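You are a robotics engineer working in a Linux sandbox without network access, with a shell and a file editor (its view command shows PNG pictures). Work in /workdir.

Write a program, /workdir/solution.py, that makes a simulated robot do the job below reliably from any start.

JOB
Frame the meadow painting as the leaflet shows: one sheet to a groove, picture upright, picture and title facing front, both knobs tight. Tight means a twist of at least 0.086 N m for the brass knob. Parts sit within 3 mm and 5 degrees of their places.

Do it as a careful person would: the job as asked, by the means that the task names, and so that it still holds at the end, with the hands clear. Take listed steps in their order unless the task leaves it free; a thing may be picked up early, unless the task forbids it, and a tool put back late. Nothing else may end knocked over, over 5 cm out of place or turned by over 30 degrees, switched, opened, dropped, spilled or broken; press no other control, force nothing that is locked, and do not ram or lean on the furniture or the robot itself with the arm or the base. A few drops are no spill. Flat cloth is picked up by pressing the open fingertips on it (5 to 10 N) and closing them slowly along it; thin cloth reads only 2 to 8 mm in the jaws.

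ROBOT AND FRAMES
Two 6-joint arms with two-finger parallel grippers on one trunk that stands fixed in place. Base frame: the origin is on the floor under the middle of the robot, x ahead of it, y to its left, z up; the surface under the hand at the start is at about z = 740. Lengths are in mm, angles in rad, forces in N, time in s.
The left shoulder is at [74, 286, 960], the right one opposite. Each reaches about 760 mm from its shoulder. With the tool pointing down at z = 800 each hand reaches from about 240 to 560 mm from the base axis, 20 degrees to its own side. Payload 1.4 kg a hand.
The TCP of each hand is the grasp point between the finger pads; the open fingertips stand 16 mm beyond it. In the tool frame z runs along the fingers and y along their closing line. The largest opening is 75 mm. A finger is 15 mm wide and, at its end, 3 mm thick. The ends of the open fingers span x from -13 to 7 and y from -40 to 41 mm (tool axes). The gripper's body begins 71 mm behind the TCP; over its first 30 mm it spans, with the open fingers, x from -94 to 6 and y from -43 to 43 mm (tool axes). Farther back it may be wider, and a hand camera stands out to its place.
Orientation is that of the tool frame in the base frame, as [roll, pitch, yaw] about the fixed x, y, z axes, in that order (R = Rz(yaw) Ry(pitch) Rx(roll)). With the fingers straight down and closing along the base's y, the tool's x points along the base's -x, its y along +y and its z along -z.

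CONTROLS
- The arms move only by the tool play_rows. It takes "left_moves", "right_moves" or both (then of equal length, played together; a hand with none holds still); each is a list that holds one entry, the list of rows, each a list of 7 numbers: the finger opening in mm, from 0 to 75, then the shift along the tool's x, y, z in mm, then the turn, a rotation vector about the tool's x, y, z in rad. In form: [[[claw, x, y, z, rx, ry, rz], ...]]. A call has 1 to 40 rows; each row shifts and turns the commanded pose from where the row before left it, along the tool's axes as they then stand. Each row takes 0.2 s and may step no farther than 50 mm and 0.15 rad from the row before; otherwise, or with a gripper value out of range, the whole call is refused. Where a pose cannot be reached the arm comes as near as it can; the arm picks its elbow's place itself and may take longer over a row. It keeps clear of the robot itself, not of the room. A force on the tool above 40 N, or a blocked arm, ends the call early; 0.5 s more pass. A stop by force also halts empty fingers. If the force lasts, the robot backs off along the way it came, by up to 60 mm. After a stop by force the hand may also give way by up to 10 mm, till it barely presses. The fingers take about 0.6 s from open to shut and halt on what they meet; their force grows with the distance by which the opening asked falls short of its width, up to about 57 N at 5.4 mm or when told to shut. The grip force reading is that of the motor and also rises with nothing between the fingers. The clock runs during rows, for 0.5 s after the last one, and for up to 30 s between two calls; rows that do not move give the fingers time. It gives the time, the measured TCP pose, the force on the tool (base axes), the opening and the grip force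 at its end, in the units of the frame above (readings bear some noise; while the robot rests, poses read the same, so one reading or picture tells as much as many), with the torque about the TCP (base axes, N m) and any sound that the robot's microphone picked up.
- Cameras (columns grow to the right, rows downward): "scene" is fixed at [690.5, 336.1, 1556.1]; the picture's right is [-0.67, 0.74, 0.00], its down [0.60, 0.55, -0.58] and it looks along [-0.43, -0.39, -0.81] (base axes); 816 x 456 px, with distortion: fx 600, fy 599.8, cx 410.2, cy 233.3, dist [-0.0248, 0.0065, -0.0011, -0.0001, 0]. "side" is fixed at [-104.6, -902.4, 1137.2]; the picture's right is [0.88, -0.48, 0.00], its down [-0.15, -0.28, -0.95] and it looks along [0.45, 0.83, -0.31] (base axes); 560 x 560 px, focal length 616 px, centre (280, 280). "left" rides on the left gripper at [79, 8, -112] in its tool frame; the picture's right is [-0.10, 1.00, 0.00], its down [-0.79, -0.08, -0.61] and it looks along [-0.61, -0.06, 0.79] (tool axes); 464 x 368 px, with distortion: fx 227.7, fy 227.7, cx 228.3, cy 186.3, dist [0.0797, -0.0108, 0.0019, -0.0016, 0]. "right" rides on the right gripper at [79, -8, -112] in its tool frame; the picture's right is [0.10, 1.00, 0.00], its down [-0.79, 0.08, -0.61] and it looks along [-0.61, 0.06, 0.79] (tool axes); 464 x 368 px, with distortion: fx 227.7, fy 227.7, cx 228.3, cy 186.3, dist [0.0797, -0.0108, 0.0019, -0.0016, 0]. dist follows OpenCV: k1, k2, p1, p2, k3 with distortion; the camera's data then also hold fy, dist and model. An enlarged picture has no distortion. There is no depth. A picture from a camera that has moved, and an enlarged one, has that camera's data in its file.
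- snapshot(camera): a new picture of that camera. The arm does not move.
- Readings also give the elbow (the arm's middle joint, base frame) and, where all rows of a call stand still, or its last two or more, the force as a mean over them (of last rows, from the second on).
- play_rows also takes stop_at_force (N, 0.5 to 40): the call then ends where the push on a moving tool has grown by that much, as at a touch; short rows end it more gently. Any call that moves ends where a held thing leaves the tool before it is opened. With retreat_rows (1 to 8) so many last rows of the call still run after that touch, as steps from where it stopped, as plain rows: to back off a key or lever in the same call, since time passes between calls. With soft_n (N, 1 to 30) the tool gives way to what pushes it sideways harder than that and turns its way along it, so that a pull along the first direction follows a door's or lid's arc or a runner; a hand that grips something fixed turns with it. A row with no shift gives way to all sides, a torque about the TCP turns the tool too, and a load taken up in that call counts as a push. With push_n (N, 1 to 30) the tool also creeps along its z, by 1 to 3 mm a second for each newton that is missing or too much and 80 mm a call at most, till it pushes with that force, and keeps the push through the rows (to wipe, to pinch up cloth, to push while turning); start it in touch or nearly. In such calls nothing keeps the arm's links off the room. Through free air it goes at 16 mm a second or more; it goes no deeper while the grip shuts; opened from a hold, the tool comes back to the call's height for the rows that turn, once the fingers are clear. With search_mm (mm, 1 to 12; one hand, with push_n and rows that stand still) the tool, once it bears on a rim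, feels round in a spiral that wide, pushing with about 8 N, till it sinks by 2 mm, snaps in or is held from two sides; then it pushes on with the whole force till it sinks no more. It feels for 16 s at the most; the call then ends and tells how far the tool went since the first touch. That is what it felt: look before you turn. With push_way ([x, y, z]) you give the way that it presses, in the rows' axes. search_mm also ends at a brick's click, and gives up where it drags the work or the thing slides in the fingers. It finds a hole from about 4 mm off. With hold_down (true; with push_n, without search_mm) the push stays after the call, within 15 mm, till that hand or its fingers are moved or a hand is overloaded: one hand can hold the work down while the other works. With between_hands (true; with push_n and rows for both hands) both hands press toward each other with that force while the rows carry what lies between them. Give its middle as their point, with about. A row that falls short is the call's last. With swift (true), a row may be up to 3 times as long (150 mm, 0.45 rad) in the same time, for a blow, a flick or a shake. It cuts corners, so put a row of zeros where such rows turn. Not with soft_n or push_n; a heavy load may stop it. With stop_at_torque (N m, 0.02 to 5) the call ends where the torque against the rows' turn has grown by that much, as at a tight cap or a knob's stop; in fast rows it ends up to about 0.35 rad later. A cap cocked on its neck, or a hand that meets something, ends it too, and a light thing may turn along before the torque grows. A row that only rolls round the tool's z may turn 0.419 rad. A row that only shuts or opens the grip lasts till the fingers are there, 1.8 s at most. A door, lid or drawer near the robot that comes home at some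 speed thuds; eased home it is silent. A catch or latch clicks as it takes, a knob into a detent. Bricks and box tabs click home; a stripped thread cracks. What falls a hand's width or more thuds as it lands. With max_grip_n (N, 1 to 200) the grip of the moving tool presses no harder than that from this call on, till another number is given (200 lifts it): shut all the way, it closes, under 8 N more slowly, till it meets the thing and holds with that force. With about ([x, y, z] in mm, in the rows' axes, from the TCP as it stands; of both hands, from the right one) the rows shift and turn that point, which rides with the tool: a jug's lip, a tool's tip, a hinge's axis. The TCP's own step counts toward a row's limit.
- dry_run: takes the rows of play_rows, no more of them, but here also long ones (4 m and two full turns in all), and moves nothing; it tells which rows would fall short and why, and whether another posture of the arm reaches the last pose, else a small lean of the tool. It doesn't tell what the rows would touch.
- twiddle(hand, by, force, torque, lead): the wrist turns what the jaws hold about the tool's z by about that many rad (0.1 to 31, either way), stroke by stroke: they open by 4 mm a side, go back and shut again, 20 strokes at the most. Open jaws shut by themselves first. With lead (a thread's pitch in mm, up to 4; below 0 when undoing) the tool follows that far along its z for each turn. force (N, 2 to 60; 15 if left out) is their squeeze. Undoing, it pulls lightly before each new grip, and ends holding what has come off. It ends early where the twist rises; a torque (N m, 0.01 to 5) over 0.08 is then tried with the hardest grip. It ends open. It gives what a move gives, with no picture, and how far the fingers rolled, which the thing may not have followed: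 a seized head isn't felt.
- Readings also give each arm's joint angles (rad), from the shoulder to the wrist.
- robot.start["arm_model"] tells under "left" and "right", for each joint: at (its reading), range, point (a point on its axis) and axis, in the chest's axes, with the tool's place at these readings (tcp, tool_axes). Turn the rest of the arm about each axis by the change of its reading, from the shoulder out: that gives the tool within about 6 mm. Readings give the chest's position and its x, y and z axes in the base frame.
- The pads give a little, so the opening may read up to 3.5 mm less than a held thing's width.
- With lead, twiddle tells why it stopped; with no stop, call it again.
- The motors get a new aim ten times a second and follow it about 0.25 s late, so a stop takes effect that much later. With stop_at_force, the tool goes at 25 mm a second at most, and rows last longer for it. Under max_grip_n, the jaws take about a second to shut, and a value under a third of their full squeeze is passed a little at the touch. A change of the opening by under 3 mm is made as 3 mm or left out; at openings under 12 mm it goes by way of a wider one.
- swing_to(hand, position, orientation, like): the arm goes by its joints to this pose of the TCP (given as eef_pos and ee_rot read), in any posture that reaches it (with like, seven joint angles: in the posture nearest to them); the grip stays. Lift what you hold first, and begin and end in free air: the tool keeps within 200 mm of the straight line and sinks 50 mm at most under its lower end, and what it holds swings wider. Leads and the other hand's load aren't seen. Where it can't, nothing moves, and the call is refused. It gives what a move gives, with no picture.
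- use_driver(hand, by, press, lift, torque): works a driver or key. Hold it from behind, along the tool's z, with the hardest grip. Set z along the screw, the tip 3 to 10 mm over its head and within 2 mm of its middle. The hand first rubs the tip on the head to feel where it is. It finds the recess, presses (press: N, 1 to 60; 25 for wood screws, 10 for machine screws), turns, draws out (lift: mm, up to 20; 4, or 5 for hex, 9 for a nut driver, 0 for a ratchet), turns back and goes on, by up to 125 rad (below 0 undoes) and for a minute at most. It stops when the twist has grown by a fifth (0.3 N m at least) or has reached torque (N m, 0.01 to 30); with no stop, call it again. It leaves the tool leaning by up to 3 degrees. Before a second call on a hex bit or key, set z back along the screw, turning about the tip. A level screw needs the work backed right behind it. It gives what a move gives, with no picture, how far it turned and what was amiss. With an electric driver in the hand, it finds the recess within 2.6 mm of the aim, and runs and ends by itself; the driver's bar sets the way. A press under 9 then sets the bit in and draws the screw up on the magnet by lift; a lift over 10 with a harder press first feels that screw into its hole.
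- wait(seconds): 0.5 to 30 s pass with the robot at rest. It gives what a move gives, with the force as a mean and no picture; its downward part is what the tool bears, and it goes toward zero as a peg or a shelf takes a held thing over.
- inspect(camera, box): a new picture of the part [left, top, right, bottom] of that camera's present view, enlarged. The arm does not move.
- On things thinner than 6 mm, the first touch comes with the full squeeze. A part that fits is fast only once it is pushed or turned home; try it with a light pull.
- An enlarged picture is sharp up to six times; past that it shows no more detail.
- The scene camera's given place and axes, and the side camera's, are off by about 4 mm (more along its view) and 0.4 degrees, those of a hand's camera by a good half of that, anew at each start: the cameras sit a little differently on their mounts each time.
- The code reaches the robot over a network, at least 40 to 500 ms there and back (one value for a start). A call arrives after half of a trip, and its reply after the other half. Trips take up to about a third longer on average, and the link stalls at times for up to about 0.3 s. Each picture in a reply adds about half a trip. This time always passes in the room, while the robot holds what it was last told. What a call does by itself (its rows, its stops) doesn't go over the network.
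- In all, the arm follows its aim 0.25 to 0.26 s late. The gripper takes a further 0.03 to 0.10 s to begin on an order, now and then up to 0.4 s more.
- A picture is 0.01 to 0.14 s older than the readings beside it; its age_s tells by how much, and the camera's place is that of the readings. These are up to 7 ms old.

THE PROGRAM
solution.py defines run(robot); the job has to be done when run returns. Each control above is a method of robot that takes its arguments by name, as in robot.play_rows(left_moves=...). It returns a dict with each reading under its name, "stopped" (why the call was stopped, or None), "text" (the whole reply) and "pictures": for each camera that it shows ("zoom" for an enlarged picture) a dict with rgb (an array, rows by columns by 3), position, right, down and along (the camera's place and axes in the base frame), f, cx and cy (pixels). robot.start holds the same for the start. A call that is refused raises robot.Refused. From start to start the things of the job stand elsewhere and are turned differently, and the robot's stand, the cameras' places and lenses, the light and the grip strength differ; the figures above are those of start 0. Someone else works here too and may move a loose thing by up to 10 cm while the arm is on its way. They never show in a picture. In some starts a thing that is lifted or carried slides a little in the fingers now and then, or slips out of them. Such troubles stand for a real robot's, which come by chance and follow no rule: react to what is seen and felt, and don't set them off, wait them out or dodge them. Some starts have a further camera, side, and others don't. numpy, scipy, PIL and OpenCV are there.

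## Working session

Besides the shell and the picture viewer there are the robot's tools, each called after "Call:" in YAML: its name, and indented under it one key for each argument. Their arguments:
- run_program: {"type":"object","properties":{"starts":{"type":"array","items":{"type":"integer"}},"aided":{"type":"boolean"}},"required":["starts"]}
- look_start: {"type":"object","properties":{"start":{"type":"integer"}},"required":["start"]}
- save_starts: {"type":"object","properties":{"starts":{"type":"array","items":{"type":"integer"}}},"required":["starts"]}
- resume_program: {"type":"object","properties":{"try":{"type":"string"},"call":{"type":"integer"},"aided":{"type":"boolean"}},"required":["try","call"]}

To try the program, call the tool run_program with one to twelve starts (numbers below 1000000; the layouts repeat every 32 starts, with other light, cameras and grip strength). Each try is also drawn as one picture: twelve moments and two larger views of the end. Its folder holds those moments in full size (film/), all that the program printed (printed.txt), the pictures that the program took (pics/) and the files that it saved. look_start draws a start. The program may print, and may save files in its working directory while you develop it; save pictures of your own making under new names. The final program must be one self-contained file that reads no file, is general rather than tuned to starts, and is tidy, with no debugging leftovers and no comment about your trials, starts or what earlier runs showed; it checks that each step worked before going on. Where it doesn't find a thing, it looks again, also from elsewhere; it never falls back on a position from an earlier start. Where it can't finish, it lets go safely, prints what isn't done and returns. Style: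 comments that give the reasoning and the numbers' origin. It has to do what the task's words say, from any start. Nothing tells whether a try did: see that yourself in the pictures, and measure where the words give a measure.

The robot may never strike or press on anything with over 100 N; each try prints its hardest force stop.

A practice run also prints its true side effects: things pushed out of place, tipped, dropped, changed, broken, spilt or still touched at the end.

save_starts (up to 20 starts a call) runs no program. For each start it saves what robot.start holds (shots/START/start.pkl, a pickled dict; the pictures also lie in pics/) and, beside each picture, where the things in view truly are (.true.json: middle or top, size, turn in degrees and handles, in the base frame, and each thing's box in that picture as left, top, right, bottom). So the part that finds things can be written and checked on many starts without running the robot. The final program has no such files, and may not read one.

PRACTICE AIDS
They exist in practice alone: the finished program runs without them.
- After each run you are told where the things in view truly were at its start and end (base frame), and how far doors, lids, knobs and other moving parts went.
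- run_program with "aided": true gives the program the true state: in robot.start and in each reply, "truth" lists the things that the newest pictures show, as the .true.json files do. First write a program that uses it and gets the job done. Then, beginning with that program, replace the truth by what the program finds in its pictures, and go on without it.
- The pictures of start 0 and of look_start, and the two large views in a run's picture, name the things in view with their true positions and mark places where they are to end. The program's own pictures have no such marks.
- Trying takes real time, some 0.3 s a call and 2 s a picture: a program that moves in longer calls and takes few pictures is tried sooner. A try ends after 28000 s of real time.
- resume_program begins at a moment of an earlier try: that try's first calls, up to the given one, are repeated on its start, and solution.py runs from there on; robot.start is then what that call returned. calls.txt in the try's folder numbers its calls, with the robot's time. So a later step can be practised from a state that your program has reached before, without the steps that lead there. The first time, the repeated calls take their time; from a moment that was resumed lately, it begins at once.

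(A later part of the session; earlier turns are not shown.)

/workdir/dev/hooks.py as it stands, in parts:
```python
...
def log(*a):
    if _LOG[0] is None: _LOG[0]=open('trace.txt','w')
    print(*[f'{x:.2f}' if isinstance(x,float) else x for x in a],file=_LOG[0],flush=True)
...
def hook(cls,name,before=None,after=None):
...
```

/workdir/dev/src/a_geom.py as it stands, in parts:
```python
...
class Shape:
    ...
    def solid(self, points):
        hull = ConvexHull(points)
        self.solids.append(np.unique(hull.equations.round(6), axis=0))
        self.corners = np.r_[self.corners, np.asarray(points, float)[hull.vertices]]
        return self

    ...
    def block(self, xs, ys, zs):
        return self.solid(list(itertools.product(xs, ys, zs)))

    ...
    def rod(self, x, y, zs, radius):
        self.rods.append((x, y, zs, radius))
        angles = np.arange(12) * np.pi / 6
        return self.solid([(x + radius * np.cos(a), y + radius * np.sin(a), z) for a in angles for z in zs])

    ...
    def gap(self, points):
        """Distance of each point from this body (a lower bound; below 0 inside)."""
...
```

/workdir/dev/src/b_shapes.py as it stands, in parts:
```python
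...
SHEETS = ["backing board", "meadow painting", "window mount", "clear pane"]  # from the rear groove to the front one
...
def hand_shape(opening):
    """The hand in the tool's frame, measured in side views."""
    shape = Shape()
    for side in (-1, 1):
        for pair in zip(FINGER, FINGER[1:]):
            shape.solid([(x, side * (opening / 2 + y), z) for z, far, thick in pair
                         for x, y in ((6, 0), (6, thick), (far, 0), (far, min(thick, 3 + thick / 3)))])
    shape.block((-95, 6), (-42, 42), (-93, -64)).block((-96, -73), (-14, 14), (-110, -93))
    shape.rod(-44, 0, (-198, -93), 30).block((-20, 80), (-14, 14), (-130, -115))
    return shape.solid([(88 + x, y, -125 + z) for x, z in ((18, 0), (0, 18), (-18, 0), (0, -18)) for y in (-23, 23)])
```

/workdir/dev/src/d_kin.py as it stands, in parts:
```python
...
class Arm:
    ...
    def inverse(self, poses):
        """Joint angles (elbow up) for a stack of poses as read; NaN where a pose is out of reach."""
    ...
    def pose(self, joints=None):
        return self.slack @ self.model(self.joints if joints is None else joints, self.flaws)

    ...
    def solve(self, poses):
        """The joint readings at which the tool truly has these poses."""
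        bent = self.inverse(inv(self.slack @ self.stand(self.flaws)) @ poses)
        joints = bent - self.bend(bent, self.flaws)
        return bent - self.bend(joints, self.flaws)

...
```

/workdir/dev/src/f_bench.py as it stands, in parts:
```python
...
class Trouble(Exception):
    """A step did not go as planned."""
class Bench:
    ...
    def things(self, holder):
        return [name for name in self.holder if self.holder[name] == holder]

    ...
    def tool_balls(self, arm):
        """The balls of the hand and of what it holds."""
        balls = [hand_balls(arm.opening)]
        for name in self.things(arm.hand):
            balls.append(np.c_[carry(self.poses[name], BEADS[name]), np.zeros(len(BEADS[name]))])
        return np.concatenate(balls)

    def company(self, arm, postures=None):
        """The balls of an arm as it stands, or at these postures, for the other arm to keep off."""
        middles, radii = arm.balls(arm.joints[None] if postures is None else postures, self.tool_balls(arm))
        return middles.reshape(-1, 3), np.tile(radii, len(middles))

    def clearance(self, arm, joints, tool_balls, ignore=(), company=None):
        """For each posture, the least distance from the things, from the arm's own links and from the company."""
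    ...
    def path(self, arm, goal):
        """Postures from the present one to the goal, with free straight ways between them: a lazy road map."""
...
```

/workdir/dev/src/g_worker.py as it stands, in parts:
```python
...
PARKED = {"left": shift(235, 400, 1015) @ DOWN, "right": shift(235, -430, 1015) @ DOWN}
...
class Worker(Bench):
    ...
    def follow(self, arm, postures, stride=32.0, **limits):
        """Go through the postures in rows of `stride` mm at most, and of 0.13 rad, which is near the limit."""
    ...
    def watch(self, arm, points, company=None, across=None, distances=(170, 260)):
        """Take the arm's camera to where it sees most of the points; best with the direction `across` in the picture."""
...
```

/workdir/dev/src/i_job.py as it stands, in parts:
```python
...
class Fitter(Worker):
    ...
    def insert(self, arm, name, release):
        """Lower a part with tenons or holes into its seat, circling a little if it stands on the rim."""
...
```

```bash
cd /workdir && cat dev/src/g_worker.py dev/src/i_job.py
```

```text
# ---------------------------------------------------------------------------
# Moving and looking
# ---------------------------------------------------------------------------

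HAND_DOUBT = spread(0.7, 0.15)  # what the fitted flaws leave of a hand's error
DOWN = turn(Y, 180)
PARKED = {"left": shift(235, 400, 1015) @ DOWN, "right": shift(235, -430, 1015) @ DOWN}


def lying(mm, degrees):
    """The doubt about a thing that stands on the table."""
    return spread((mm, mm, 0), (0, 0, degrees))


class Worker(Bench):
    """The bench together with the robot that works on it."""

    def __init__(self, robot):
        super().__init__(robot.start)
        self.robot, self.reply = robot, robot.start

    def note(self, reply):
        self.reply = reply
        for hand, arm in self.arms.items():
            arm.joints, arm.opening = arm.inverse(arm.reading(reply))[0], round(reply[hand + "_gripper_width"])

    def play(self, arm, aims, **limits):
        """Command these poses, a row each."""
        for first in range(0, len(aims), 40):
            chunk = aims[first:first + 40]
            steps = untwist(inv(np.r_[[arm.aim], chunk[:-1]]) @ chunk)
            rows = [[float(arm.claw), *step] for step in steps.tolist()]
            self.note(self.robot.play_rows(**{arm.hand + "_moves": [rows]}, **limits))
            arm.aim = chunk[-1]
            if self.reply["stopped"] or apart(arm.aim, arm.reading(self.reply))[0] > 30:
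                arm.aim, arm.goal, arm.trim = arm.reading(self.reply), arm.joints, np.zeros(3)
                raise Trouble(f"the {arm.hand} hand was stopped: {self.reply['stopped'] or 'it fell short'}")

    def follow(self, arm, postures, stride=32.0, **limits):
        """Go through the postures in rows of `stride` mm at most, and of 0.13 rad, which is near the limit."""
        way = [arm.inverse(arm.aim)[0]]
        for posture in postures:
            fine = arm.forward(np.linspace(way[-1], posture, 9))
            steps = untwist(inv(fine[:-1]) @ fine[1:]) * 8
            rows = max(np.linalg.norm(steps[:, :3], axis=1).max() / stride,
                       np.linalg.norm(steps[:, 3:], axis=1).max() / min(0.13, stride / 100))
            way += list(np.linspace(way[-1], posture, int(rows) + 2)[1:])
        self.play(arm, arm.forward(np.array(way[1:])), **limits)

    def glide(self, arm, *poses, stride=10.0, **limits):
        """Take the tool along straight lines through these true poses."""
        way = [arm.pose(arm.goal)]
        for pose in poses:
            far, angle = apart(way[-1], pose)
            count = int(max(far / stride, angle / 5)) + 1
            way += [blend(way[-1], pose, (k + 1) / count) for k in range(count)]
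        postures = arm.solve(shift(*arm.trim) @ np.array(way[1:]))
        if arm.room(postures).min() < -0.02:
            raise Trouble(f"the {arm.hand} hand cannot reach there")
        arm.goal = arm.solve(poses[-1])[0]
        self.follow(arm, postures, 1.5 * stride, **limits)

    def settle(self, arm, pose, tolerance, point=(0, 0, 0)):
        """Glide to the pose and trim the command till the readings put that point of the tool where it belongs."""
        for _ in range(7):
            self.glide(arm, pose)
            miss = carry(pose, point) - carry(arm.pose(), point)
            if np.linalg.norm(miss * (1, 1, 0.5)) < tolerance:  # height matters least
                return
            # The joints stick and slip by about a millimetre, so the whole miss would overshoot.
            arm.trim = np.clip(arm.trim + 0.7 * miss, -10, 10)

    def travel(self, arm, posture):
        """Go to a posture round all things. The other hand is sent home if it is in the way."""
        other = self.other(arm)
        route = self.path(arm, posture)
        if route is None and not self.things(other.hand):
            self.park(other)
            route = self.path(arm, posture)
        if route is None:
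            raise Trouble(f"no free way for the {arm.hand} hand")
        arm.slack, arm.trim, arm.goal = np.eye(4), np.zeros(3), posture
        # The arm trails its command and would cut corners, so it rests for a row at each.
        self.follow(arm, np.repeat(route[1:], 2, axis=0))

    def park(self, arm):
        home = arm.inverse(PARKED[arm.hand])[0]
        if np.abs(home - arm.joints).max() > 0.05:
            route = self.path(arm, home)
            if route is None:
                raise Trouble(f"no free way home for the {arm.hand} hand")
            arm.slack, arm.trim, arm.goal = np.eye(4), np.zeros(3), home
            self.follow(arm, np.repeat(route[1:], 2, axis=0))

    def make_way(self, arm, tools):
        """Send the other hand home if it is near any of these poses of the tool."""
        other = self.other(arm)
        postures = arm.solve(np.array(tools))
        if arm.room(postures).min() < 0:
            raise Trouble(f"the {arm.hand} hand cannot reach there")
        mine, theirs = self.company(arm, postures), self.company(other)
        if (cdist(mine[0], theirs[0]) - mine[1][:, None] - theirs[1]).min() < 25:
            self.park(other)

    def set_claw(self, arm, opening, rows=4, **limits):
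        arm.claw = opening
        self.play(arm, np.array([arm.aim] * rows), **limits)

    # Looking -----------------------------------------------------------------

    def picture(self, arm, focus=None):
        """A picture from the arm's camera, enlarged on the points of the focus if they fill little of it."""
        data, box = self.robot.start["pictures"][arm.hand], None
        if focus is not None:
            seen, size = carry(inv(arm.pose() @ arm.camera()), focus), np.array(data["rgb"].shape[1::-1])
            pixels = (data["cx"], data["cy"]) + data["f"] * seen[:, :2] / np.maximum(seen[:, 2:], 1)
            low, high = np.clip(pixels.min(axis=0) - 12, 0, size), np.clip(pixels.max(axis=0) + 12, 0, size)
            # Past four times, the edges are wider than the fit's reach.
            half = size * np.clip(((high - low) / size).max(), 0.25, 1) / 2
            middle = np.clip((low + high) / 2, half, size - half)
            box = [int(edge) for edge in (*(middle - half), *(middle + half))] if half[0] < 0.42 * size[0] else None
        if box:
            picture = Picture(self.robot.inspect(camera=arm.hand, box=box)["pictures"]["zoom"])
        else:
            picture = Picture(self.robot.snapshot(camera=arm.hand)["pictures"][arm.hand])
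        # The arm creeps on after a move; the picture's own place is the newest reading.
        arm.joints = arm.inverse(picture.pose @ inv(arm.eye))[0]
        return picture

    def view(self, arm, picture, names):
        bodies = {name: (SHAPES[name], self.chain(name)) for name in names}
        screens = [(SHAPES[name], self.chain(name)) for name in self.holder if name not in bodies and name != "clear pane"]
        screens += [(hand_shape(each.opening), [each.hand]) for each in self.arms.values()]
        return View(picture, [arm.hand, arm.camera()], bodies, screens)

    def all_poses(self):
        return {**self.poses, **{hand: arm.pose() for hand, arm in self.arms.items()}}

    def look(self, arms, doubts, focus=None, beside=()):
        """Fit the doubted things, and those `beside` them, to new pictures. Nothing is taken over yet."""
        views = [self.view(arm, self.picture(arm, focus), [*doubts, *beside]) for arm in arms]
        return Fit(self.all_poses(), {**doubts, **{arm.hand: HAND_DOUBT for arm in arms}}, views).solve()

    def believe(self, fit):
        for name in fit.free:
            if name in HANDS:
                arm = self.arms[name]
                arm.slack = fit[name] @ inv(fit.prior[name]) @ arm.slack
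            else:
                self.poses[name] = fit[name]

    def watch(self, arm, points, company=None, across=None, distances=(170, 260)):
        """Take the arm's camera to where it sees most of the points; best with the direction `across` in the picture."""
        target = points.mean(axis=0)
        joints, eyes = self.lookouts(arm, target, distances, company or self.company(self.other(arm)))
        if not len(joints):
            return False
        sights = unit(target - eyes)
        worth = -np.linalg.norm((joints - arm.joints) * LEVERS, axis=1) / 1500 - np.linalg.norm(target - eyes, axis=1) / 400
        # Steep views show no heights, flat ones no holes.
        worth -= np.abs(sights[:, 2] + 0.65) + (0 if across is None else np.abs(sights @ across))
        best = np.argsort(-worth)[:40]
        screens = [entry for name, entry in self.screens(arm).items() if name != arm.hand]
        for k in best:
            hidden = np.any([shape.hides(carry(inv(pose), points), carry(inv(pose), eyes[k])) for shape, pose in screens], axis=0)
            worth[k] -= 2 * hidden.mean()
        self.travel(arm, joints[best[worth[best].argmax()]])
        return True

    # Finding the arms' flaws -------------------------------------------------

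    def survey(self, views=9):
        """Look at the three large things from postures that differ as much as they can, and fit the flaws to that."""
        bases, sightings = ("foot", "board", "rack"), []
        self.margin = 35.0  # until then the hands may be 5 degrees and 20 mm from their readings
        for arm in self.arms.values():
            company = self.company(self.other(arm))
            choice = np.concatenate([self.lookouts(arm, self.pose(base)[:3, 3], (210, 380), company)[0] for base in bases])
            been = [arm.joints]
            while len(been) <= views and len(choice):
                novelty = cdist(choice, been).min(axis=1)
                # The first looks stay close to home, while little is known.
                pick = novelty.argmin() if len(been) == 1 else np.argsort(-novelty)[len(choice) // (4 * len(been))]
                posture, choice = choice[pick], np.delete(choice, pick, axis=0)
                if self.path(arm, posture) is None:
                    continue
                self.travel(arm, posture)
                been.append(posture)
                sightings += self.sight(arm, bases, spread(9, 3) if sum(s[0] is arm for s in sightings) < 6 else spread(3, 1))
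                self.fit_flaws(bases, sightings)
            self.park(arm)
            if sum(s[0] is arm for s in sightings) < 6:
                raise Trouble(f"the {arm.hand} camera did not recognise the bench")
        self.margin = 12.0

    def family(self, base):
        """A thing and the parts on it that show firm edges; the sheets lean in their slots."""
        return [base] + [name for name in self.things(base) if name not in SHEETS]

    def sight(self, arm, bases, doubt):
        """For each large thing in a new picture: arm, joints, its name, the camera's pose from it, and that pose's weight."""
        picture, sightings = self.picture(arm), []
        view = self.view(arm, picture, [name for base in bases for name in self.family(base)])
        whole = Fit(self.all_poses(), {arm.hand: doubt, **dict.fromkeys(bases, lying(2, 0.7))}, [view]).solve()
        for base in bases:
            fit = Fit(whole.poses(), {arm.hand: spread(5, 1.5)}, [self.view(arm, picture, self.family(base))]).refine()
            if sum(fit.count.values()) > 45 and fit.support[base] > 0.4:
                covariance = fit.root(arm.hand) @ fit.root(arm.hand).T + spread(0.3, 0.07) ** 2
                sightings.append((arm, arm.joints, base, inv(fit[base]) @ fit[arm.hand] @ arm.camera(),
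                                  np.linalg.inv(np.linalg.cholesky(covariance))))
        return sightings

    def fit_flaws(self, bases, sightings):
        """Least squares on both arms' flaws and the places of the large things."""
        if not sightings:
            return
        size, loose = FLAWS.size, lying(8, 3)[:, [0, 1, 5]]

        def unpack(z):
            flaws = {hand: FLAWS + FLAW_SPREAD * z[k * size:(k + 1) * size].reshape(FLAWS.shape) for k, hand in enumerate(HANDS)}
            return flaws, {base: self.poses[base] @ twist(loose @ part) for base, part in zip(bases, z[2 * size:].reshape(-1, 3))}

        def misses(z):
            (flaws, poses), found = unpack(z), [z]
            for hand, arm in self.arms.items():
                mine = [s[1:] for s in sightings if s[0] is arm]
                if mine:
                    joints, names, cameras, weights = zip(*mine)
                    seen = np.array([poses[name] for name in names]) @ np.array(cameras) @ inv(arm.eye @ twist(flaws[hand][4]))
                    miss = np.einsum("nij,nj->ni", weights, untwist(inv(seen) @ arm.model(np.array(joints), flaws[hand])))
                    # A wrong sighting, or one of a thing that was moved, loses its say.
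                    found.append((miss / (1 + (miss ** 2).sum(axis=1, keepdims=True) / 15) ** 0.35).ravel())
            return np.concatenate(found)

        known = [np.divide(arm.flaws - FLAWS, FLAW_SPREAD, out=np.zeros_like(FLAWS), where=FLAW_SPREAD > 0) for arm in self.arms.values()]
        flaws, poses = unpack(least_squares(misses, np.r_[np.ravel(known), np.zeros(3 * len(bases))], max_nfev=12).x)
        self.poses.update(poses)
        for hand, arm in self.arms.items():
            arm.flaws = flaws[hand]


# ---------------------------------------------------------------------------
# Taking, handing over and fitting the parts
# ---------------------------------------------------------------------------

AWAY = shift(z=-BACK_OFF)
POST_DOUBT = spread((0.3, 0.3, 0.1), (0.4, 0.2, 0.7))  # an upright has 0.4 mm of play in its mortise


class Fitter(Worker):

    def __init__(self, robot):
        super().__init__(robot)
        self.grasp = {}  # with which each part was last taken

    def hold(self, name):
        """The present hold on a part, as a list of one grasp."""
        return Grasps(inv(self.poses[name]), self.grasp[name].widths, 0, self.grasp[name].fits)

    def slide(self, name, scale=1.0):
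        """The doubt about a held part: flat pads let it slide along them and turn about their closing line."""
        hold = inv(self.poses[name])
        turns, zero = hold[:3, :3], np.zeros((3, 3))
        adjoint = np.block([[turns, np.cross(np.eye(3), hold[:3, 3]) @ turns], [zero, turns]])
        return adjoint @ spread((2 * scale, 0.7, 2 * scale), (0.4, 2 * scale, 0.5))

    def loose(self, name):
        """The doubts about a part that is not in a hand, and about what it stands on."""
        holder = self.holder[name]
        if holder is None:
            return {name: lying(2.5, 1) if name == "foot" else spread((3, 3, 1), (2, 2, 3))}
        if name in SHEETS:
            return {holder: lying(2, 0.6), name: spread((0.4, 2.5, 0.2), (0.2, 1.5, 0.3))}
        return {holder: lying(2, 0.6), name: POST_DOUBT if name in POSTS else lying(2, 2)}

    def take(self, arm, name, grasp):
        tool, width = grasp.tools[0], grasp.widths[0]
        start = self.pose(name) @ tool
        self.make_way(arm, [start @ AWAY, start, shift(z=LIFT) @ start])
        self.set_claw(arm, open_width(name, width))
        self.travel(arm, arm.solve(start @ AWAY)[0])
        doubts = self.loose(name)
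        fit = self.look([arm], doubts, beside=self.family(self.holder[name]) if self.holder[name] else ())
        self.believe(fit)
        if name in SHEETS and self.holder[name] == "rack":
            # The fingers set a sheet upright as they shut, so that it comes out of its slot without a side load.
            self.poses[name] = shift(*self.poses[name][:3, 3])
        self.close_on(arm, name, grasp)
        if name != "foot":
            self.glide(arm, shift(z=LIFT) @ arm.pose(arm.goal), stride=5)

    def close_on(self, arm, name, grasp):
        target = self.pose(name) @ grasp.tools[0]
        self.settle(arm, target @ shift(z=-0.8 * BACK_OFF), 1.2)
        self.glide(arm, target, stride=6)
        self.settle(arm, target, 0.9)
        pose = self.pose(name)
        self.set_claw(arm, 0, max_grip_n=200)
        if not -4.5 < arm.opening - grasp.widths[0] < 2.5:
            raise Trouble(f"the {arm.hand} hand missed the {name}")
        # The pads centre the part between them and turn its faces their way.
        off = untwist(inv(arm.pose()) @ pose @ grasp.tools[0]) * (1, 0, 1, 0, 1, 0)
        self.put(name, twist(off) @ inv(grasp.tools[0]), arm.hand)
        self.grasp[name] = grasp

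    def let_go(self, arm, name, holder):
        pose = self.pose(name)
        self.set_claw(arm, open_width(name, self.grasp[name].widths[0]))
        self.put(name, pose if holder is None else inv(self.pose(holder)) @ pose, holder)
        self.glide(arm, arm.pose(arm.goal) @ AWAY, stride=6)

    def hand_over(self, giver, name, grasp, pose):
        taker = self.other(giver)
        self.travel(giver, giver.solve(pose @ inv(self.poses[name]))[0])
        self.set_claw(taker, open_width(name, grasp.widths[0]))
        self.travel(taker, taker.solve(self.pose(name) @ grasp.tools[0] @ AWAY)[0])
        self.believe(self.look([giver, taker], {name: self.slide(name)}))
        width = self.grasp[name].widths[0]
        self.close_on(taker, name, grasp)
        self.set_claw(giver, open_width(name, width))
        self.glide(giver, giver.pose(giver.goal) @ AWAY, stride=6)

    def site(self, name):
        """The foot's pose; for what goes on top of the uprights, shifted and turned as their tops are."""
        foot = self.pose("foot")
        if name in POSTS + ["bottom rail", "title block"]:
            return foot
        tops = np.array([carry(self.poses[post], (0, 0, POST_HEIGHT)) for post in POSTS])
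        middle = tops[KNOBS.index(name)] - SEATS[name][:3, 3] + (FRAME_X, 0, 0) if name in KNOBS else tops.mean(axis=0)
        across = np.arctan2(*(tops[1] - tops[0])[:2]) / DEG
        return foot @ level(*middle[:2], 0, 0 if name in KNOBS else -across) @ shift(-FRAME_X)

    def frame_doubts(self):
        return {"foot": lying(2, 0.7), **{name: POST_DOUBT for name in POSTS if self.holder[name] == "foot"}}

    def mouth(self, name):
        """Points round the opening that the part goes into, in the foot's frame."""
        x, y, z = SEATS[name][:3, 3]
        if name in POSTS + ["bottom rail", "title block"]:
            return np.array([(x + a, y + b, 0) for a in (-15, 15) for b in (-35, 35)])
        return np.array([(FRAME_X + a, b, POST_HEIGHT + c) for a in (-16, 16) for c in (2, 30)
                         for b in ((y - 12, y + 12) if name in KNOBS else (-POST_Y, -45, 45, POST_Y))])

    def line_up(self, arm, name, release):
        """Bring the part near its place, and measure it and the frame with both cameras."""
        other, above = self.other(arm), hover(name, release)
        # The studs leave a sheet only 5 mm a side, so it waits in front of them.
        wait = shift(-30) @ above if name in SHEETS else above
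        tools = self.site(name) @ np.array([wait, above, blend(above, release, 0.5), release]) @ inv(self.poses[name])
        tools = np.r_[tools, tools[-1:] @ AWAY]
        self.make_way(arm, tools)
        self.travel(arm, arm.solve(tools[0])[0])
        mouth = carry(self.pose("foot"), self.mouth(name))
        self.watch(other, mouth, self.company(arm, arm.solve(tools)), self.pose("foot")[:3, 1] if name in SHEETS else None)
        beads = carry(self.pose(name), BEADS[name])
        focus = np.r_[mouth, beads[beads[:, 2] < beads[:, 2].min() + 50]]
        for _ in range(3):
            fit = self.look([arm, other], {**self.frame_doubts(), name: self.slide(name)}, focus,
                            [part for part in self.things("foot") if part.endswith("rail")])
            self.believe(fit)
            target = self.site(name) @ wait
            if apart(self.pose(name), target)[0] < 5:
                break
            self.glide(arm, target @ inv(self.poses[name]))

    def steer(self, arm, name, *poses, **how):
        """Take the held part through these poses in the frame of its site."""
        self.glide(arm, *(self.site(name) @ np.array(poses) @ inv(self.poses[name])), **how)

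    def aim_at(self, arm, name, pose, point):
        self.settle(arm, self.site(name) @ pose @ inv(self.poses[name]), 0.5, carry(self.poses[name], point))

    def lag(self, arm):
        """How far the hand stays above where it was sent."""
        return arm.pose()[2, 3] - arm.pose(arm.goal)[2, 3]

    def insert(self, arm, name, release):
        """Lower a part with tenons or holes into its seat, circling a little if it stands on the rim."""
        depth = DEPTHS[name]
        self.steer(arm, name, shift(z=depth + 4) @ release)
        self.aim_at(arm, name, shift(z=depth + 2) @ release, (0, 0, -min(depth, 16) * (name != "top rail")))
        for height in sorted({max(depth - 16, -3), -3}, reverse=True):
            low = shift(z=height) @ release
            self.steer(arm, name, low, stride=2.5)
            for radius in (1.5, 3):
                if self.lag(arm) > 3.5 + max(-height, 0):
                    self.steer(arm, name, *[shift(*(radius * turn(Z, a)[:3, 0])) @ low for a in range(0, 405, 45)], low, stride=1.5)
            if self.lag(arm) > 3.5 + max(-height, 0):
                self.steer(arm, name, hover(name, release), stride=5)
                raise Trouble(f"the {name} did not go in")
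        self.steer(arm, name, shift(z=-1) @ release)

    def thread(self, arm, name, release):
        """A sheet has only 1 mm of room a side. So it goes in by one corner, which then makes room for the other."""
        top = shift(z=DEPTHS[name]) @ SEATS[name]

        def tipped(side, out, height):
            corner = side * SHEET_WIDTH / 2
            return top @ shift(0, corner + side * out, height) @ turn(X, -4 * side) @ shift(0, -corner)

        def room(side):
            return arm.room(arm.solve(self.site(name) @ tipped(side, -2.5, 4) @ inv(self.poses[name])))[0]

        side = max((-1, 1), key=room)
        self.steer(arm, name, hover(name, release), tipped(side, -2.5, 6))
        self.aim_at(arm, name, tipped(side, -2.5, 3.5), (0, side * SHEET_WIDTH / 2, 0))
        self.steer(arm, name, tipped(side, -2.5, -5), tipped(side, 1.8, -5), tipped(side, 1.8, -19), stride=2)
        if self.lag(arm) > 6:
            self.steer(arm, name, hover(name, release), stride=5)
            raise Trouble(f"the {name} did not enter its grooves")
        self.steer(arm, name, shift(z=-28) @ top, stride=2)
        tips = carry(self.site(name) @ release @ inv(self.poses[name]), [(-6, 0, 16), (6, 0, 16)])[:, 2].min()
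        # However the sheet sits in the fingers, their tips stop just above the sheets that are in.
        release = shift(z=FOOT_Z + RAIL_FLOOR + SHEET_HEIGHT + 2.5 - tips) @ release
        self.steer(arm, name, release, stride=7)
        if self.lag(arm) > 6:
            raise Trouble(f"the {name} sticks in its grooves")

    def fit_part(self, arm, name):
        eases = self.fitting(arm, name, self.hold(name))[:, 0]
        release = releases(name)[eases.argmax()]
        self.line_up(arm, name, release)
        if name in SHEETS:
            self.thread(arm, name, release)
        elif name == "bottom rail":
            self.aim_at(arm, name, shift(z=6) @ release, (0, 0, -10))
            self.steer(arm, name, release, stride=2)
        else:
            self.insert(arm, name, release)
        self.let_go(arm, name, "foot")
        self.poses[name] = SEATS[name] @ (FLIP if eases.argmax() else np.eye(4))
        other = self.other(arm)
        beads = carry(self.pose(name), BEADS[name])
        fit = self.look([arm, other], {**self.frame_doubts(), name: spread((2, 1, 3), (1, 5 if name == "bottom rail" else 1, 1))}, beads)
        self.believe(fit)

    def do(self, name):
        for _ in range(6):
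            holder = self.holder[name]
            if holder not in HANDS:
                ease, arm, grasp = self.first_hold(name)
                if ease <= 0:
                    raise Trouble(f"no way to take the {name}")
                self.take(arm, name, grasp)
                continue
            arm, hold = self.arms[holder], self.hold(name)
            direct = self.fitting(arm, name, hold).max()
            if direct < GOOD - 0.15:
                if name not in SMALL:
                    ease, _, grasp, pose = self.meeting(name, arm, hold, np.ones(1))
                    if ease > max(direct, 0):
                        self.hand_over(arm, name, grasp, pose)
                        continue
                if name not in POSTS + SHEETS:
                    ease, _, pose = self.stopover(name, arm, hold, np.ones(1))
                    if ease > max(direct, 0):
                        self.set_down(arm, name, pose)
                        continue
            return self.fit_part(arm, name)

    def set_down(self, arm, name, pose):
        tool = pose @ inv(self.poses[name])
        self.make_way(arm, [shift(z=LIFT) @ tool, tool, tool @ AWAY])
        self.travel(arm, arm.solve(shift(z=LIFT) @ tool)[0])
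        self.believe(self.look([arm], {name: self.slide(name)}))
        tool = pose @ inv(self.poses[name])
        self.settle(arm, shift(z=5) @ tool, 1)
        self.glide(arm, shift(z=-1.5) @ tool, stride=2)
        self.let_go(arm, name, None)
        self.put(name, pose)
```

```bash
cd /workdir && cat dev/mk.sh dev/hooks.py dev/run1.py dev/dv.py; cat runs/010_start6/trace.txt; ls runs/010_start6
```

```text
#!/bin/bash
# mk.sh run1 [state.pkl]
cd /workdir; cat dev/src/[a-z]_*.py dev/dv.py dev/hooks.py ${1:+dev/$1.py} > solution.py
[ -n "$2" ] && python -c "import base64,zlib;print('STATE='+repr(base64.b64encode(zlib.compress(open('$2','rb').read()))))" >> solution.py
python -m py_compile solution.py
# dev logging by wrapping methods
_LOG=[None,0,0]
def log(*a):
    if _LOG[0] is None: _LOG[0]=open('trace.txt','w')
    print(*[f'{x:.2f}' if isinstance(x,float) else x for x in a],file=_LOG[0],flush=True)
def save_fit(fit,tag):
    ims=[overlay(v,fit.poses(),1.5,tag) for v in fit.views];h=max(i.shape[0] for i in ims)
    im=np.hstack([np.pad(i,((0,h-i.shape[0]),(0,0),(0,0))) for i in ims]);_LOG[1]+=1
    cv2.imwrite(f'L{_LOG[1]:03d}.jpg',im[...,::-1],[1,88])
    log(f'  L{_LOG[1]:03d}',tag,*[f"{n}:{fit.count[n]}/{fit.support[n]:.2f}" for n in fit.count if n in fit.free or len(fit.count)<3],*[f"{n}{six(inv(fit.prior[n])@fit[n]).round(1).tolist()}".replace(', ',' ') for n in fit.free])
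def hook(cls,name,before=None,after=None):
    if not hasattr(cls,name): return
    old=getattr(cls,name)
    def new(self,*a,**k):
        if before: before(self,*a,**k)
        try: r=old(self,*a,**k)
        except Trouble as e:
            if before: log('  !!',name,e)
            raise
        if after: after(self,r,*a,**k)
        return r
    setattr(cls,name,new)
def brief(x): return x.hand if isinstance(x,Arm) else x if isinstance(x,(str,int,float)) else ('tool'+str(six(x.tools[0]).round().astype(int).tolist()).replace(', ',' ') if isinstance(x,Grasps) and len(x.tools)==1 else '')
class Counter:
    def __init__(s,r): s._r=r;s.start=r.start;s.Refused=r.Refused
    def __getattr__(s,n):
        f=getattr(s._r,n)
        def g(*a,**k):
            _LOG[2]+=1;r=f(*a,**k)
            if r.get('stopped'): log('  STOP',r['stopped'])
            return r
        return g
hook(Worker,'look',after=lambda s,r,arms,doubts,*a,**k:save_fit(r,'+'.join(x.hand[0] for x in arms)))
hook(Worker,'settle',after=lambda s,r,arm,pose,tol,point=(0,0,0):log('  settle',tol,(carry(pose,point)-carry(arm.pose(),point)).round(1),'trim',arm.trim.round(1),f'c{_LOG[2]}'))
def _sight(s,r,arm,bases,doubt):
    log('  sight',arm.hand,*[f"{x[2]}{six(inv(arm.pose()@arm.camera())@s.pose(x[2])@x[3]).round(1).tolist()}".replace(', ',' ') for x in r])
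hook(Worker,'sight',after=_sight)
def _flaws(s,r,*a):
    for a in s.arms.values(): log('flaws',a.hand,(a.flaws[0]/DEG).round(1),a.flaws[3,:3].round(1),(a.flaws[3,3:]/DEG).round(1),a.flaws[4,:3].round(1))
    log('bases',*[six(s.pose(n))[[0,1,5]].round(1) for n in('foot','board','rack')])
hook(Worker,'survey',after=_flaws)
def save_state(W,tag):
    d={k:v for k,v in W.__dict__.items() if k not in('robot','reply')};d['arms']={h:a.__dict__ for h,a in W.arms.items()}
    pickle.dump((d,_LOG[2]),open(f'state_{tag}.pkl','wb'));log('STATE',tag,'call',_LOG[2])
for _n in ('take','hand_over','set_down','fit_part','line_up','insert','thread','let_go','park','screw','move_foot','find','press','tighten'):
    hook(Fitter,_n,before=(lambda n:lambda s,*a,**k:log(n,*[brief(x) for x in a],f'c{_LOG[2]}'))(_n))
hook(Fitter,'lag',after=lambda s,r,arm:log('  lag',float(r),(arm.pose()[:3,3]-arm.pose(arm.goal)[:3,3]).round(1),s.reply[arm.hand+'_contact_force']))
hook(Fitter,'close_on',after=lambda s,r,arm,name,g:log('  width',s.reply[arm.hand+'_gripper_width'],'of',g.widths[0],s.reply[arm.hand+'_grip_force'],six(s.poses[name]@g.tools[0]).round(1)))
def load_state(W,blob):
    import base64,zlib
    d,n=pickle.loads(zlib.decompress(base64.b64decode(blob)));_LOG[2]=n
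    for h,a in d.pop('arms').items(): W.arms[h].__dict__.update(a)
    d['grasp']={k:Grasps(*v) for k,v in d['grasp'].items()};W.__dict__.update(d)
def save_state(W,tag):
    d={k:v for k,v in W.__dict__.items() if k not in('robot','reply')};d['arms']={h:a.__dict__ for h,a in W.arms.items()}
    d['grasp']={k:(g.tools,g.widths,g.costs,g.fits) for k,g in W.grasp.items()}
    pickle.dump((d,_LOG[2]),open(f'state_{_LOG[2]}.pkl','wb'));log('STATE',tag,'call',_LOG[2])
def run(robot):
    W=Fitter(Counter(robot))
    if 'STATE' in globals(): load_state(W,STATE)
    else:
        truth_bench(W,robot.start['truth']);W.margin=20
        for a in W.arms.values(): W.park(a)
        W.survey()
    for n in SEATS:
        if W.holder[n]=='foot' or n in KNOBS: continue
        save_state(W,n)
        try: W.do(n)
        except Trouble as e: print(n,e);break
# dev helpers (exec after the src files)
import pickle,time,json,sys,os
from PIL import Image,ImageDraw
np.set_printoptions(precision=2, suppress=True, linewidth=200)
def overlay(view,poses,scale=1,text='',col=None):
    view.trace(poses,5);px=view.project(poses)
    im=cv2.resize(view.picture.rgb,None,fx=scale,fy=scale,interpolation=cv2.INTER_CUBIC)
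    off,w=view.match(px,1.2)
    for p,o,k in zip(px,off,w):
        c=(0,200,0) if abs(o)<1 and k>0.3 else (255,0,0)
        cv2.circle(im,(int(round((p[0]+.5)*scale*4-2)),int(round((p[1]+.5)*scale*4-2))),3,col or c,-1,cv2.LINE_AA,2)
    cv2.putText(im,text,(3,14),0,0.45,(0,0,255),1,cv2.LINE_AA)
    return im
def mont(ims,out='m0.png',cols=3,w=None):
    ims=[Image.fromarray(i) if not isinstance(i,Image.Image) else i for i in ims]
    if w: ims=[i.resize((w,int(i.height*w/i.width)),Image.LANCZOS) for i in ims]
    cw=max(i.width for i in ims);ch=max(i.height for i in ims);rows=(len(ims)+cols-1)//cols
    W=Image.new('RGB',(cw*cols,ch*rows))
    for k,i in enumerate(ims): W.paste(i,((k%cols)*cw,(k//cols)*ch))
    W.save(out)
def rpose(r,h): return frame(Rotation.from_euler('xyz',r[h+'_ee_rot']).as_matrix(), r[h+'_eef_pos'])
def six(T): s=untwist(T); return np.r_[s[:3],s[3:]/DEG]
def tpose(t,dz=0): return level(t['centre'][0],t['centre'][1],t['centre'][2]+dz,t['yaw']+90)
def fit_dims(make,dims,fits,rounds=4,sig=None):
    """make(dims)->{name:shape}; fits: list of Fit. Joint GN on dims with per-fit poses marginalised."""
    keys=[k for k in dims if sig is None or k in sig];d0=dict(dims)
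    for it in range(rounds):
        reach=[3,2,1.5,1.2,1.2,1.2,1.2,1.2][min(it,7)]
        H=np.diag([1/(sig[k] if sig else 1.)**2 for k in keys]);g=H@np.array([d0[k]-dims[k] for k in keys])
        shp=make(dims);alt=[make({**dims,k:dims[k]+0.01}) for k in keys]
        for F in fits:
            for v in F.views: v.bodies={n:(shp.get(n.rstrip('0123456789'),s),c) for n,(s,c) in v.bodies.items()}
            F.refine((reach,));found=F.linearise(4);poses=F.poses();A=[];B=[];O=[];W=[]
            for v,(px,rate) in zip(F.views,found):
                if not len(px): continue
                o,w=v.match(px,reach);D=np.zeros((len(px),len(keys)));base=dict(v.points)
                for n,(s,c) in v.bodies.items():
                    b=n.rstrip('0123456789')
                    if b not in shp or not len(base[n]): continue
                    eye=(inv(place(poses,c))@place(poses,v.camera))[:3,3];E=s.outline(eye);P=base[n];d=E[:,1]-E[:,0]
                    t=np.clip(np.einsum('nek,ek->ne',P[:,None]-E[:,0],d)/np.maximum((d*d).sum(1),1e-9),0,1)
                    e=np.linalg.norm(P[:,None]-E[:,0]-t[...,None]*d,axis=2).argmin(1);t=t[np.arange(len(P)),e][:,None]
                    for j,a in enumerate(alt):
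                        E2=a[b].outline(eye);v.points[n]=E2[e,0]*(1-t)+E2[e,1]*t
                        D[:,j]+=((v.project(poses)-px)*v.normals).sum(1)/0.01
                    v.points[n]=base[n]
                A.append(np.einsum('nk,nkd->nd',v.normals,rate));B.append(D);O.append(o);W.append(w/(1+(o/(0.6*reach))**2)**2)
            if not A: continue
            A,B,O,W=map(np.concatenate,(A,B,O,W))
            Haa=np.eye(A.shape[1])+A.T@(A*W[:,None]);Hab=A.T@(B*W[:,None]);ga=A.T@(W*O)-F.z
            H+=B.T@(B*W[:,None])-Hab.T@np.linalg.solve(Haa,Hab);g+=B.T@(W*O)-Hab.T@np.linalg.solve(Haa,ga)
        st=np.linalg.solve(H,g);sd=np.sqrt(np.diag(np.linalg.inv(H)))
        dims={**dims,**{k:dims[k]+s for k,s in zip(keys,st)}}
    print(' '.join(f'{k}={dims[k]:.2f}({s:.2f})' for k,s in zip(keys,sd)))
    return dims
def true_world(tr):
    t={}
    for x in tr: t.setdefault(x['name'],[]).append(x)
    P=dict(foot=tpose(t['frame foot'][0],11),board=tpose(t['frame parts board'][0],11),rack=tpose(t['sheet rack'][0],-6))
    for n,(b,T) in STORED.items(): P[n]=P[b]@T
    return P
def all_truth(n):
    t={}
    for f in glob.glob(f'shots/{n}/pics/*.true.json'):
        for x in json.load(open(f))['things']: t[(x['name'],tuple(x['centre']))]=x
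    return list(t.values())
def truth_bench(B,tr):
    t={x['name']:x for x in tr};P=true_world(tr);flat=spread((3,3,0),(0,0,1))
    for n in('foot','board','rack'): B.put(n,P[n])
    for n,(b,T) in STORED.items(): B.put(n,T,b)
    if 'frame leaflet' in t: L=tpose(t['frame leaflet']);L[2,3]=740;B.put('leaflet',L@shift(-96.5))
    else: B.put('leaflet',level(P['foot'][0,3]+110,P['foot'][1,3],740))
    for n in('bottom rail','title block'):
        if n in t: B.put(n,tpose(t[n])@turn(Y,t[n]['tilt'])@shift(z=-5 if n[0]=='b' else -2))
    return B
import glob
park left c0
park right c1
  sight left rack[8.0 -6.8 5.0 -3.3 -0.8 4.1]
  sight left foot[3.4 -8.6 -11.7 -1.5 -1.5 0.0] board[2.5 -8.0 -11.3 -1.4 -1.3 -0.2] rack[-3.3 -10.0 -10.5 -1.9 -1.2 0.0]
  sight left board[-3.4 8.2 3.6 0.7 0.5 0.4]
  sight left foot[-1.3 2.1 3.5 -0.1 0.1 -0.0] board[2.5 2.0 2.4 -0.2 -0.4 -0.0]
  sight left rack[2.5 -2.8 -2.9 -0.6 -0.1 -0.5]
  sight left board[0.2 0.2 -0.1 0.1 -0.1 -0.0]
  sight left foot[2.5 0.8 2.8 -0.1 -0.4 0.3] rack[4.1 1.4 -3.1 -0.0 -0.3 -0.1]
  sight left
  sight left
park left c20
  sight right foot[1.4 2.5 11.6 -2.9 0.1 2.6] board[1.5 2.7 12.1 -2.8 -0.1 2.7]
  sight right board[-1.8 -4.2 -1.4 0.7 0.2 -0.2]
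  sight right board[-3.8 1.2 -0.9 0.5 0.1 -0.1]
  sight right foot[1.5 2.6 1.1 0.3 -0.2 -0.0]
  sight right foot[-2.0 0.5 0.2 0.4 0.6 -0.1] board[-0.3 -0.0 -0.0 0.2 0.2 -0.1]
  sight right foot[-0.1 4.9 -0.3 0.8 0.0 -0.5] board[-1.1 -0.5 -0.4 -0.1 0.0 0.1]
  sight right board[0.7 0.8 0.3 0.1 -0.2 0.1] rack[-0.3 2.2 3.3 0.2 0.2 0.2]
  sight right foot[3.1 -1.0 3.0 0.4 -0.3 -0.3] rack[6.8 -0.6 6.1 0.1 -0.5 -0.3]
  sight right foot[-0.3 -0.7 0.5 -0.2 0.1 -0.0] board[-0.4 0.5 0.7 -0.0 0.1 -0.1] rack[-1.1 -0.8 -0.2 -0.2 0.2 -0.1]
park right c40
flaws left [ 0.4 -0.1 -0.1 -2.5  1.7 -2.6] [3.3 0.2 0.9] [-0.1 -0.7 -0. ] [ 0.   2.8 -1.2]
flaws right [-0.7 -0.1  1.2 -0.6 -2.7  1.7] [16.6 -0.2  1.6] [-0.2 -1.1 -0. ] [-1.4 -1.5  0. ]
bases [ 426.8 -131.8  -18.7] [ 405.7 -399.7    9. ] [362.1 140.1   4.2]
STATE first upright call 41
take right first upright tool[0 1 147 127 -127 0] c41
  L001 r first upright:53/0.98 board:90/0.94 board[0.4 0.3 0.0 0.0 0.0 0.3] first upright[0.0 0.0 -0.0 -0.1 -0.0 -0.0] right[0.0 0.1 0.2 -0.0 0.0 0.0]
  settle 1.20 [ 0.4  0.2 -0.1] trim [ 0.3 -0.3 -1.9] c46
  settle 0.90 [-0.1  0.1 -1.6] trim [ 0.3 -0.3 -1.9] c48
  width 31.60 of 32.00 58.80 [0.3 0.  0.4 0.  0.  0. ]
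fit_part right first upright c50
line_up right first upright  c50
  L002 r+l first upright:113/0.95 foot:233/0.99 foot[-0.4 0.9 0.0 0.0 0.0 0.1] first upright[-0.8 0.0 -0.5 0.0 0.3 -0.1] right[0.1 -0.1 -0.5 -0.0 -0.2 0.0] left[0.0 0.0 0.0 0.0 0.0 0.0]
insert right first upright  c54
  settle 0.50 [ 0.1 -0.3  0. ] trim [ 0.7 -3.5  1.3] c62
  lag 1.57 [ 0.9 -1.   1.6] [0.2, 0.7, -0.9]
  lag 1.57 [ 0.9 -1.   1.6] [0.2, 0.7, -0.9]
  lag 1.57 [ 0.9 -1.   1.6] [0.2, 0.7, -0.9]
  lag 2.98 [ 0.9 -1.   3. ] [0.8, 1.3, 0.4]
  lag 2.98 [ 0.9 -1.   3. ] [0.8, 1.3, 0.4]
  lag 2.98 [ 0.9 -1.   3. ] [0.8, 1.3, 0.4]
let_go right first upright foot c65
  L003 r+l first upright:153/0.91 foot:185/0.98 foot[0.4 -0.0 0.0 0.0 0.0 -0.1] first upright[0.3 -0.8 0.4 0.1 -0.1 -0.0] right[-0.0 0.0 0.3 -0.0 0.1 -0.0] left[0.0 0.0 0.0 0.0 0.0 0.0]
STATE second upright call 69
take right second upright tool[0 7 148 122 122 -11] c69
  L004 r second upright:175/0.99 board:67/0.88 board[-0.6 -0.3 0.0 0.0 0.0 -0.2] second upright[-0.0 0.0 -0.0 -0.0 0.0 -0.0] right[0.0 0.1 -0.0 -0.0 0.0 -0.0]
  settle 1.20 [ 0.1 -0.3  0.5] trim [ 0.5 -1.8 -1.5] c75
  settle 0.90 [-0.2  0.2 -0.1] trim [-0.5 -1.7  1.4] c80
  width 31.30 of 32.00 59.30 [ 0.5  0.   1.1  0.  -0.2  0. ]
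fit_part right second upright c82
line_up right second upright  c82
park left c82
  !! line_up no free way for the left hand
  !! fit_part no free way for the left hand
L001.jpg
L002.jpg
L003.jpg
L004.jpg
calls.txt
film
film.png
pics
printed.txt
solution.py
state_41.pkl
state_69.pkl
trace.txt
```

View /workdir/runs/010_start6/film.png

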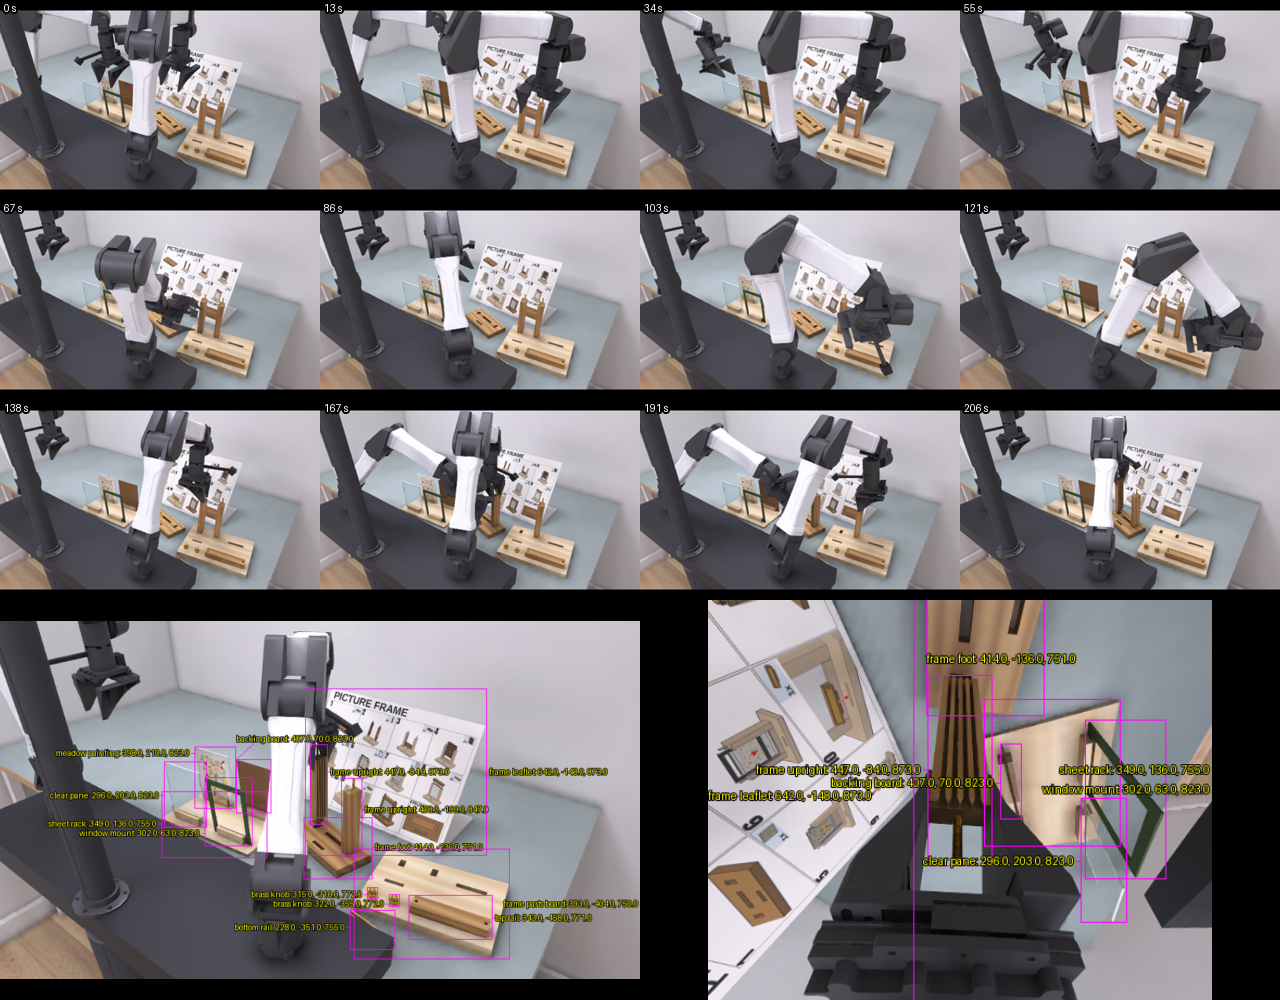

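View /workdir/runs/010_start6/L002.jpg

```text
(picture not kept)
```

```bash
cd /workdir && head -5 runs/010_start6/calls.txt; sed -n '38,44p;66,72p' runs/010_start6/calls.txt | cut -c1-200; tail -3 runs/010_start6/calls.txt | cut -c1-200
```

```text
1 3.5 s play_rows
2 5.9 s play_rows
3 9.1 s play_rows
4 9.2 s snapshot
5 13.4 s play_rows
38 121.3 s play_rows
39 123.7 s play_rows
40 123.8 s snapshot
41 130.8 s play_rows
42 132.6 s play_rows
43 136.9 s play_rows
44 137.1 s snapshot
66 170.5 s play_rows
67 172.4 s play_rows
68 172.5 s inspect
69 172.8 s inspect
70 174.8 s play_rows
71 181.1 s play_rows
72 181.2 s snapshot
82 193.0 s play_rows
83 199.8 s play_rows
84 205.6 s play_rows
```

```bash
cd /workdir && python - <<'E'
import re
def sub(f,a,b,n=1):
    s=open(f).read();assert s.count(a)>=1,(f,a);open(f,'w').write(s.replace(a,b) if n==0 else s.replace(a,b,n))
exec(open('dev/src/a_geom.py').read()+open('dev/src/b_shapes.py').read())
print(hand_shape(40).gap(np.array([[79,8,-112.],[79,10.8,-113.2],[81,8,-113.2]])))
sub('dev/src/b_shapes.py','''    shape.rod(-44, 0, (-198, -93), 30).block((-20, 80), (-14, 14), (-130, -115))
    return shape.solid([(88 + x, y, -125 + z) for x, z in ((18, 0), (0, 18), (-18, 0), (0, -18)) for y in (-23, 23)])''',
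'''    return shape.rod(-44, 0, (-198, -93), 30)''')
sub('dev/src/b_shapes.py','"""The hand in the tool\'s frame, measured in side views."""','"""The hand without its camera, in the tool\'s frame; measured in side views."""')
sub('dev/src/g_worker.py','''        self.travel(arm, joints[best[worth[best].argmax()]])
        return True
''','''        return any(self.go(arm, joints[k]) for k in best[np.argsort(-worth[best])][:5])
''')
sub('dev/src/g_worker.py','''    def travel(self, arm, posture):
        """Go to a posture round all things. The other hand is sent home if it is in the way."""
        other = self.other(arm)
        route = self.path(arm, posture)
        if route is None and not self.things(other.hand):
            self.park(other)
            route = self.path(arm, posture)
        if route is None:
            raise Trouble(f"no free way for the {arm.hand} hand")
        arm.slack, arm.trim, arm.goal = np.eye(4), np.zeros(3), posture
        # The arm trails its command and would cut corners, so it rests for a row at each.
        self.follow(arm, np.repeat(route[1:], 2, axis=0))

    def park(self, arm):
        home = arm.inverse(PARKED[arm.hand])[0]
        if np.abs(home - arm.joints).max() > 0.05:
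            route = self.path(arm, home)
            if route is None:
                raise Trouble(f"no free way home for the {arm.hand} hand")
            arm.slack, arm.trim, arm.goal = np.eye(4), np.zeros(3), home
            self.follow(arm, np.repeat(route[1:], 2, axis=0))
''','''    def go(self, arm, posture):
        """Go to a posture round all things, if there is a way."""
        route = self.path(arm, posture)
        if route is not None:
            arm.slack, arm.trim, arm.goal = np.eye(4), np.zeros(3), posture
            # The arm trails its command and would cut corners, so it rests for a row at each.
            self.follow(arm, np.repeat(route[1:], 2, axis=0))
        return route is not None

    def park(self, arm):
        home = arm.inverse(PARKED[arm.hand])[0]
        return np.abs(home - arm.joints).max() < 0.05 or self.go(arm, home)

    def travel(self, arm, posture):
        """Go to a posture. The other hand is sent home if it is in the way."""
        if not (self.go(arm, posture) or (self.park(self.other(arm)) and self.go(arm, posture))):
            raise Trouble(f"no free way for the {arm.hand} hand")
''')
sub('dev/src/g_worker.py','''                if self.path(arm, posture) is None:
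                    continue
                self.travel(arm, posture)
''','''                if not self.go(arm, posture):
                    continue
''')
sub('dev/src/i_job.py','''        self.watch(other, mouth, self.company(arm, arm.solve(tools)), self.pose("foot")[:3, 1] if name in SHEETS else None)
''','''        self.watch(other, mouth, self.company(arm, arm.solve(tools)), self.pose("foot")[:3, 1] if name in SHEETS else None)
''')
E
cat > dev/sub.py <<'E'
def sub(f,a,b,n=1):
    f='/workdir/dev/'+(f if '/' in f or not f[1]=='_' else 'src/'+f)
    s=open(f).read();assert s.count(a)>=1,(f,a);assert n==0 or s.count(a)==1,('ambiguous',f,a);open(f,'w').write(s.replace(a,b))
E
python - <<'E'
import sys;sys.path.insert(0,'/workdir/dev')
from sub import sub
sub('hooks.py',"hook(Fitter,'lag'","hook(Bench,'path',after=lambda s,r,arm,goal:r is None and log('  nopath',arm.hand,s.clearance(arm,np.array([arm.joints,goal]),s.tool_balls(arm),company=s.company(s.other(arm)))))\nhook(Fitter,'lag'")
E
dev/mk.sh run1
```

```text
[2.828385  1.8       0.5656426]
```

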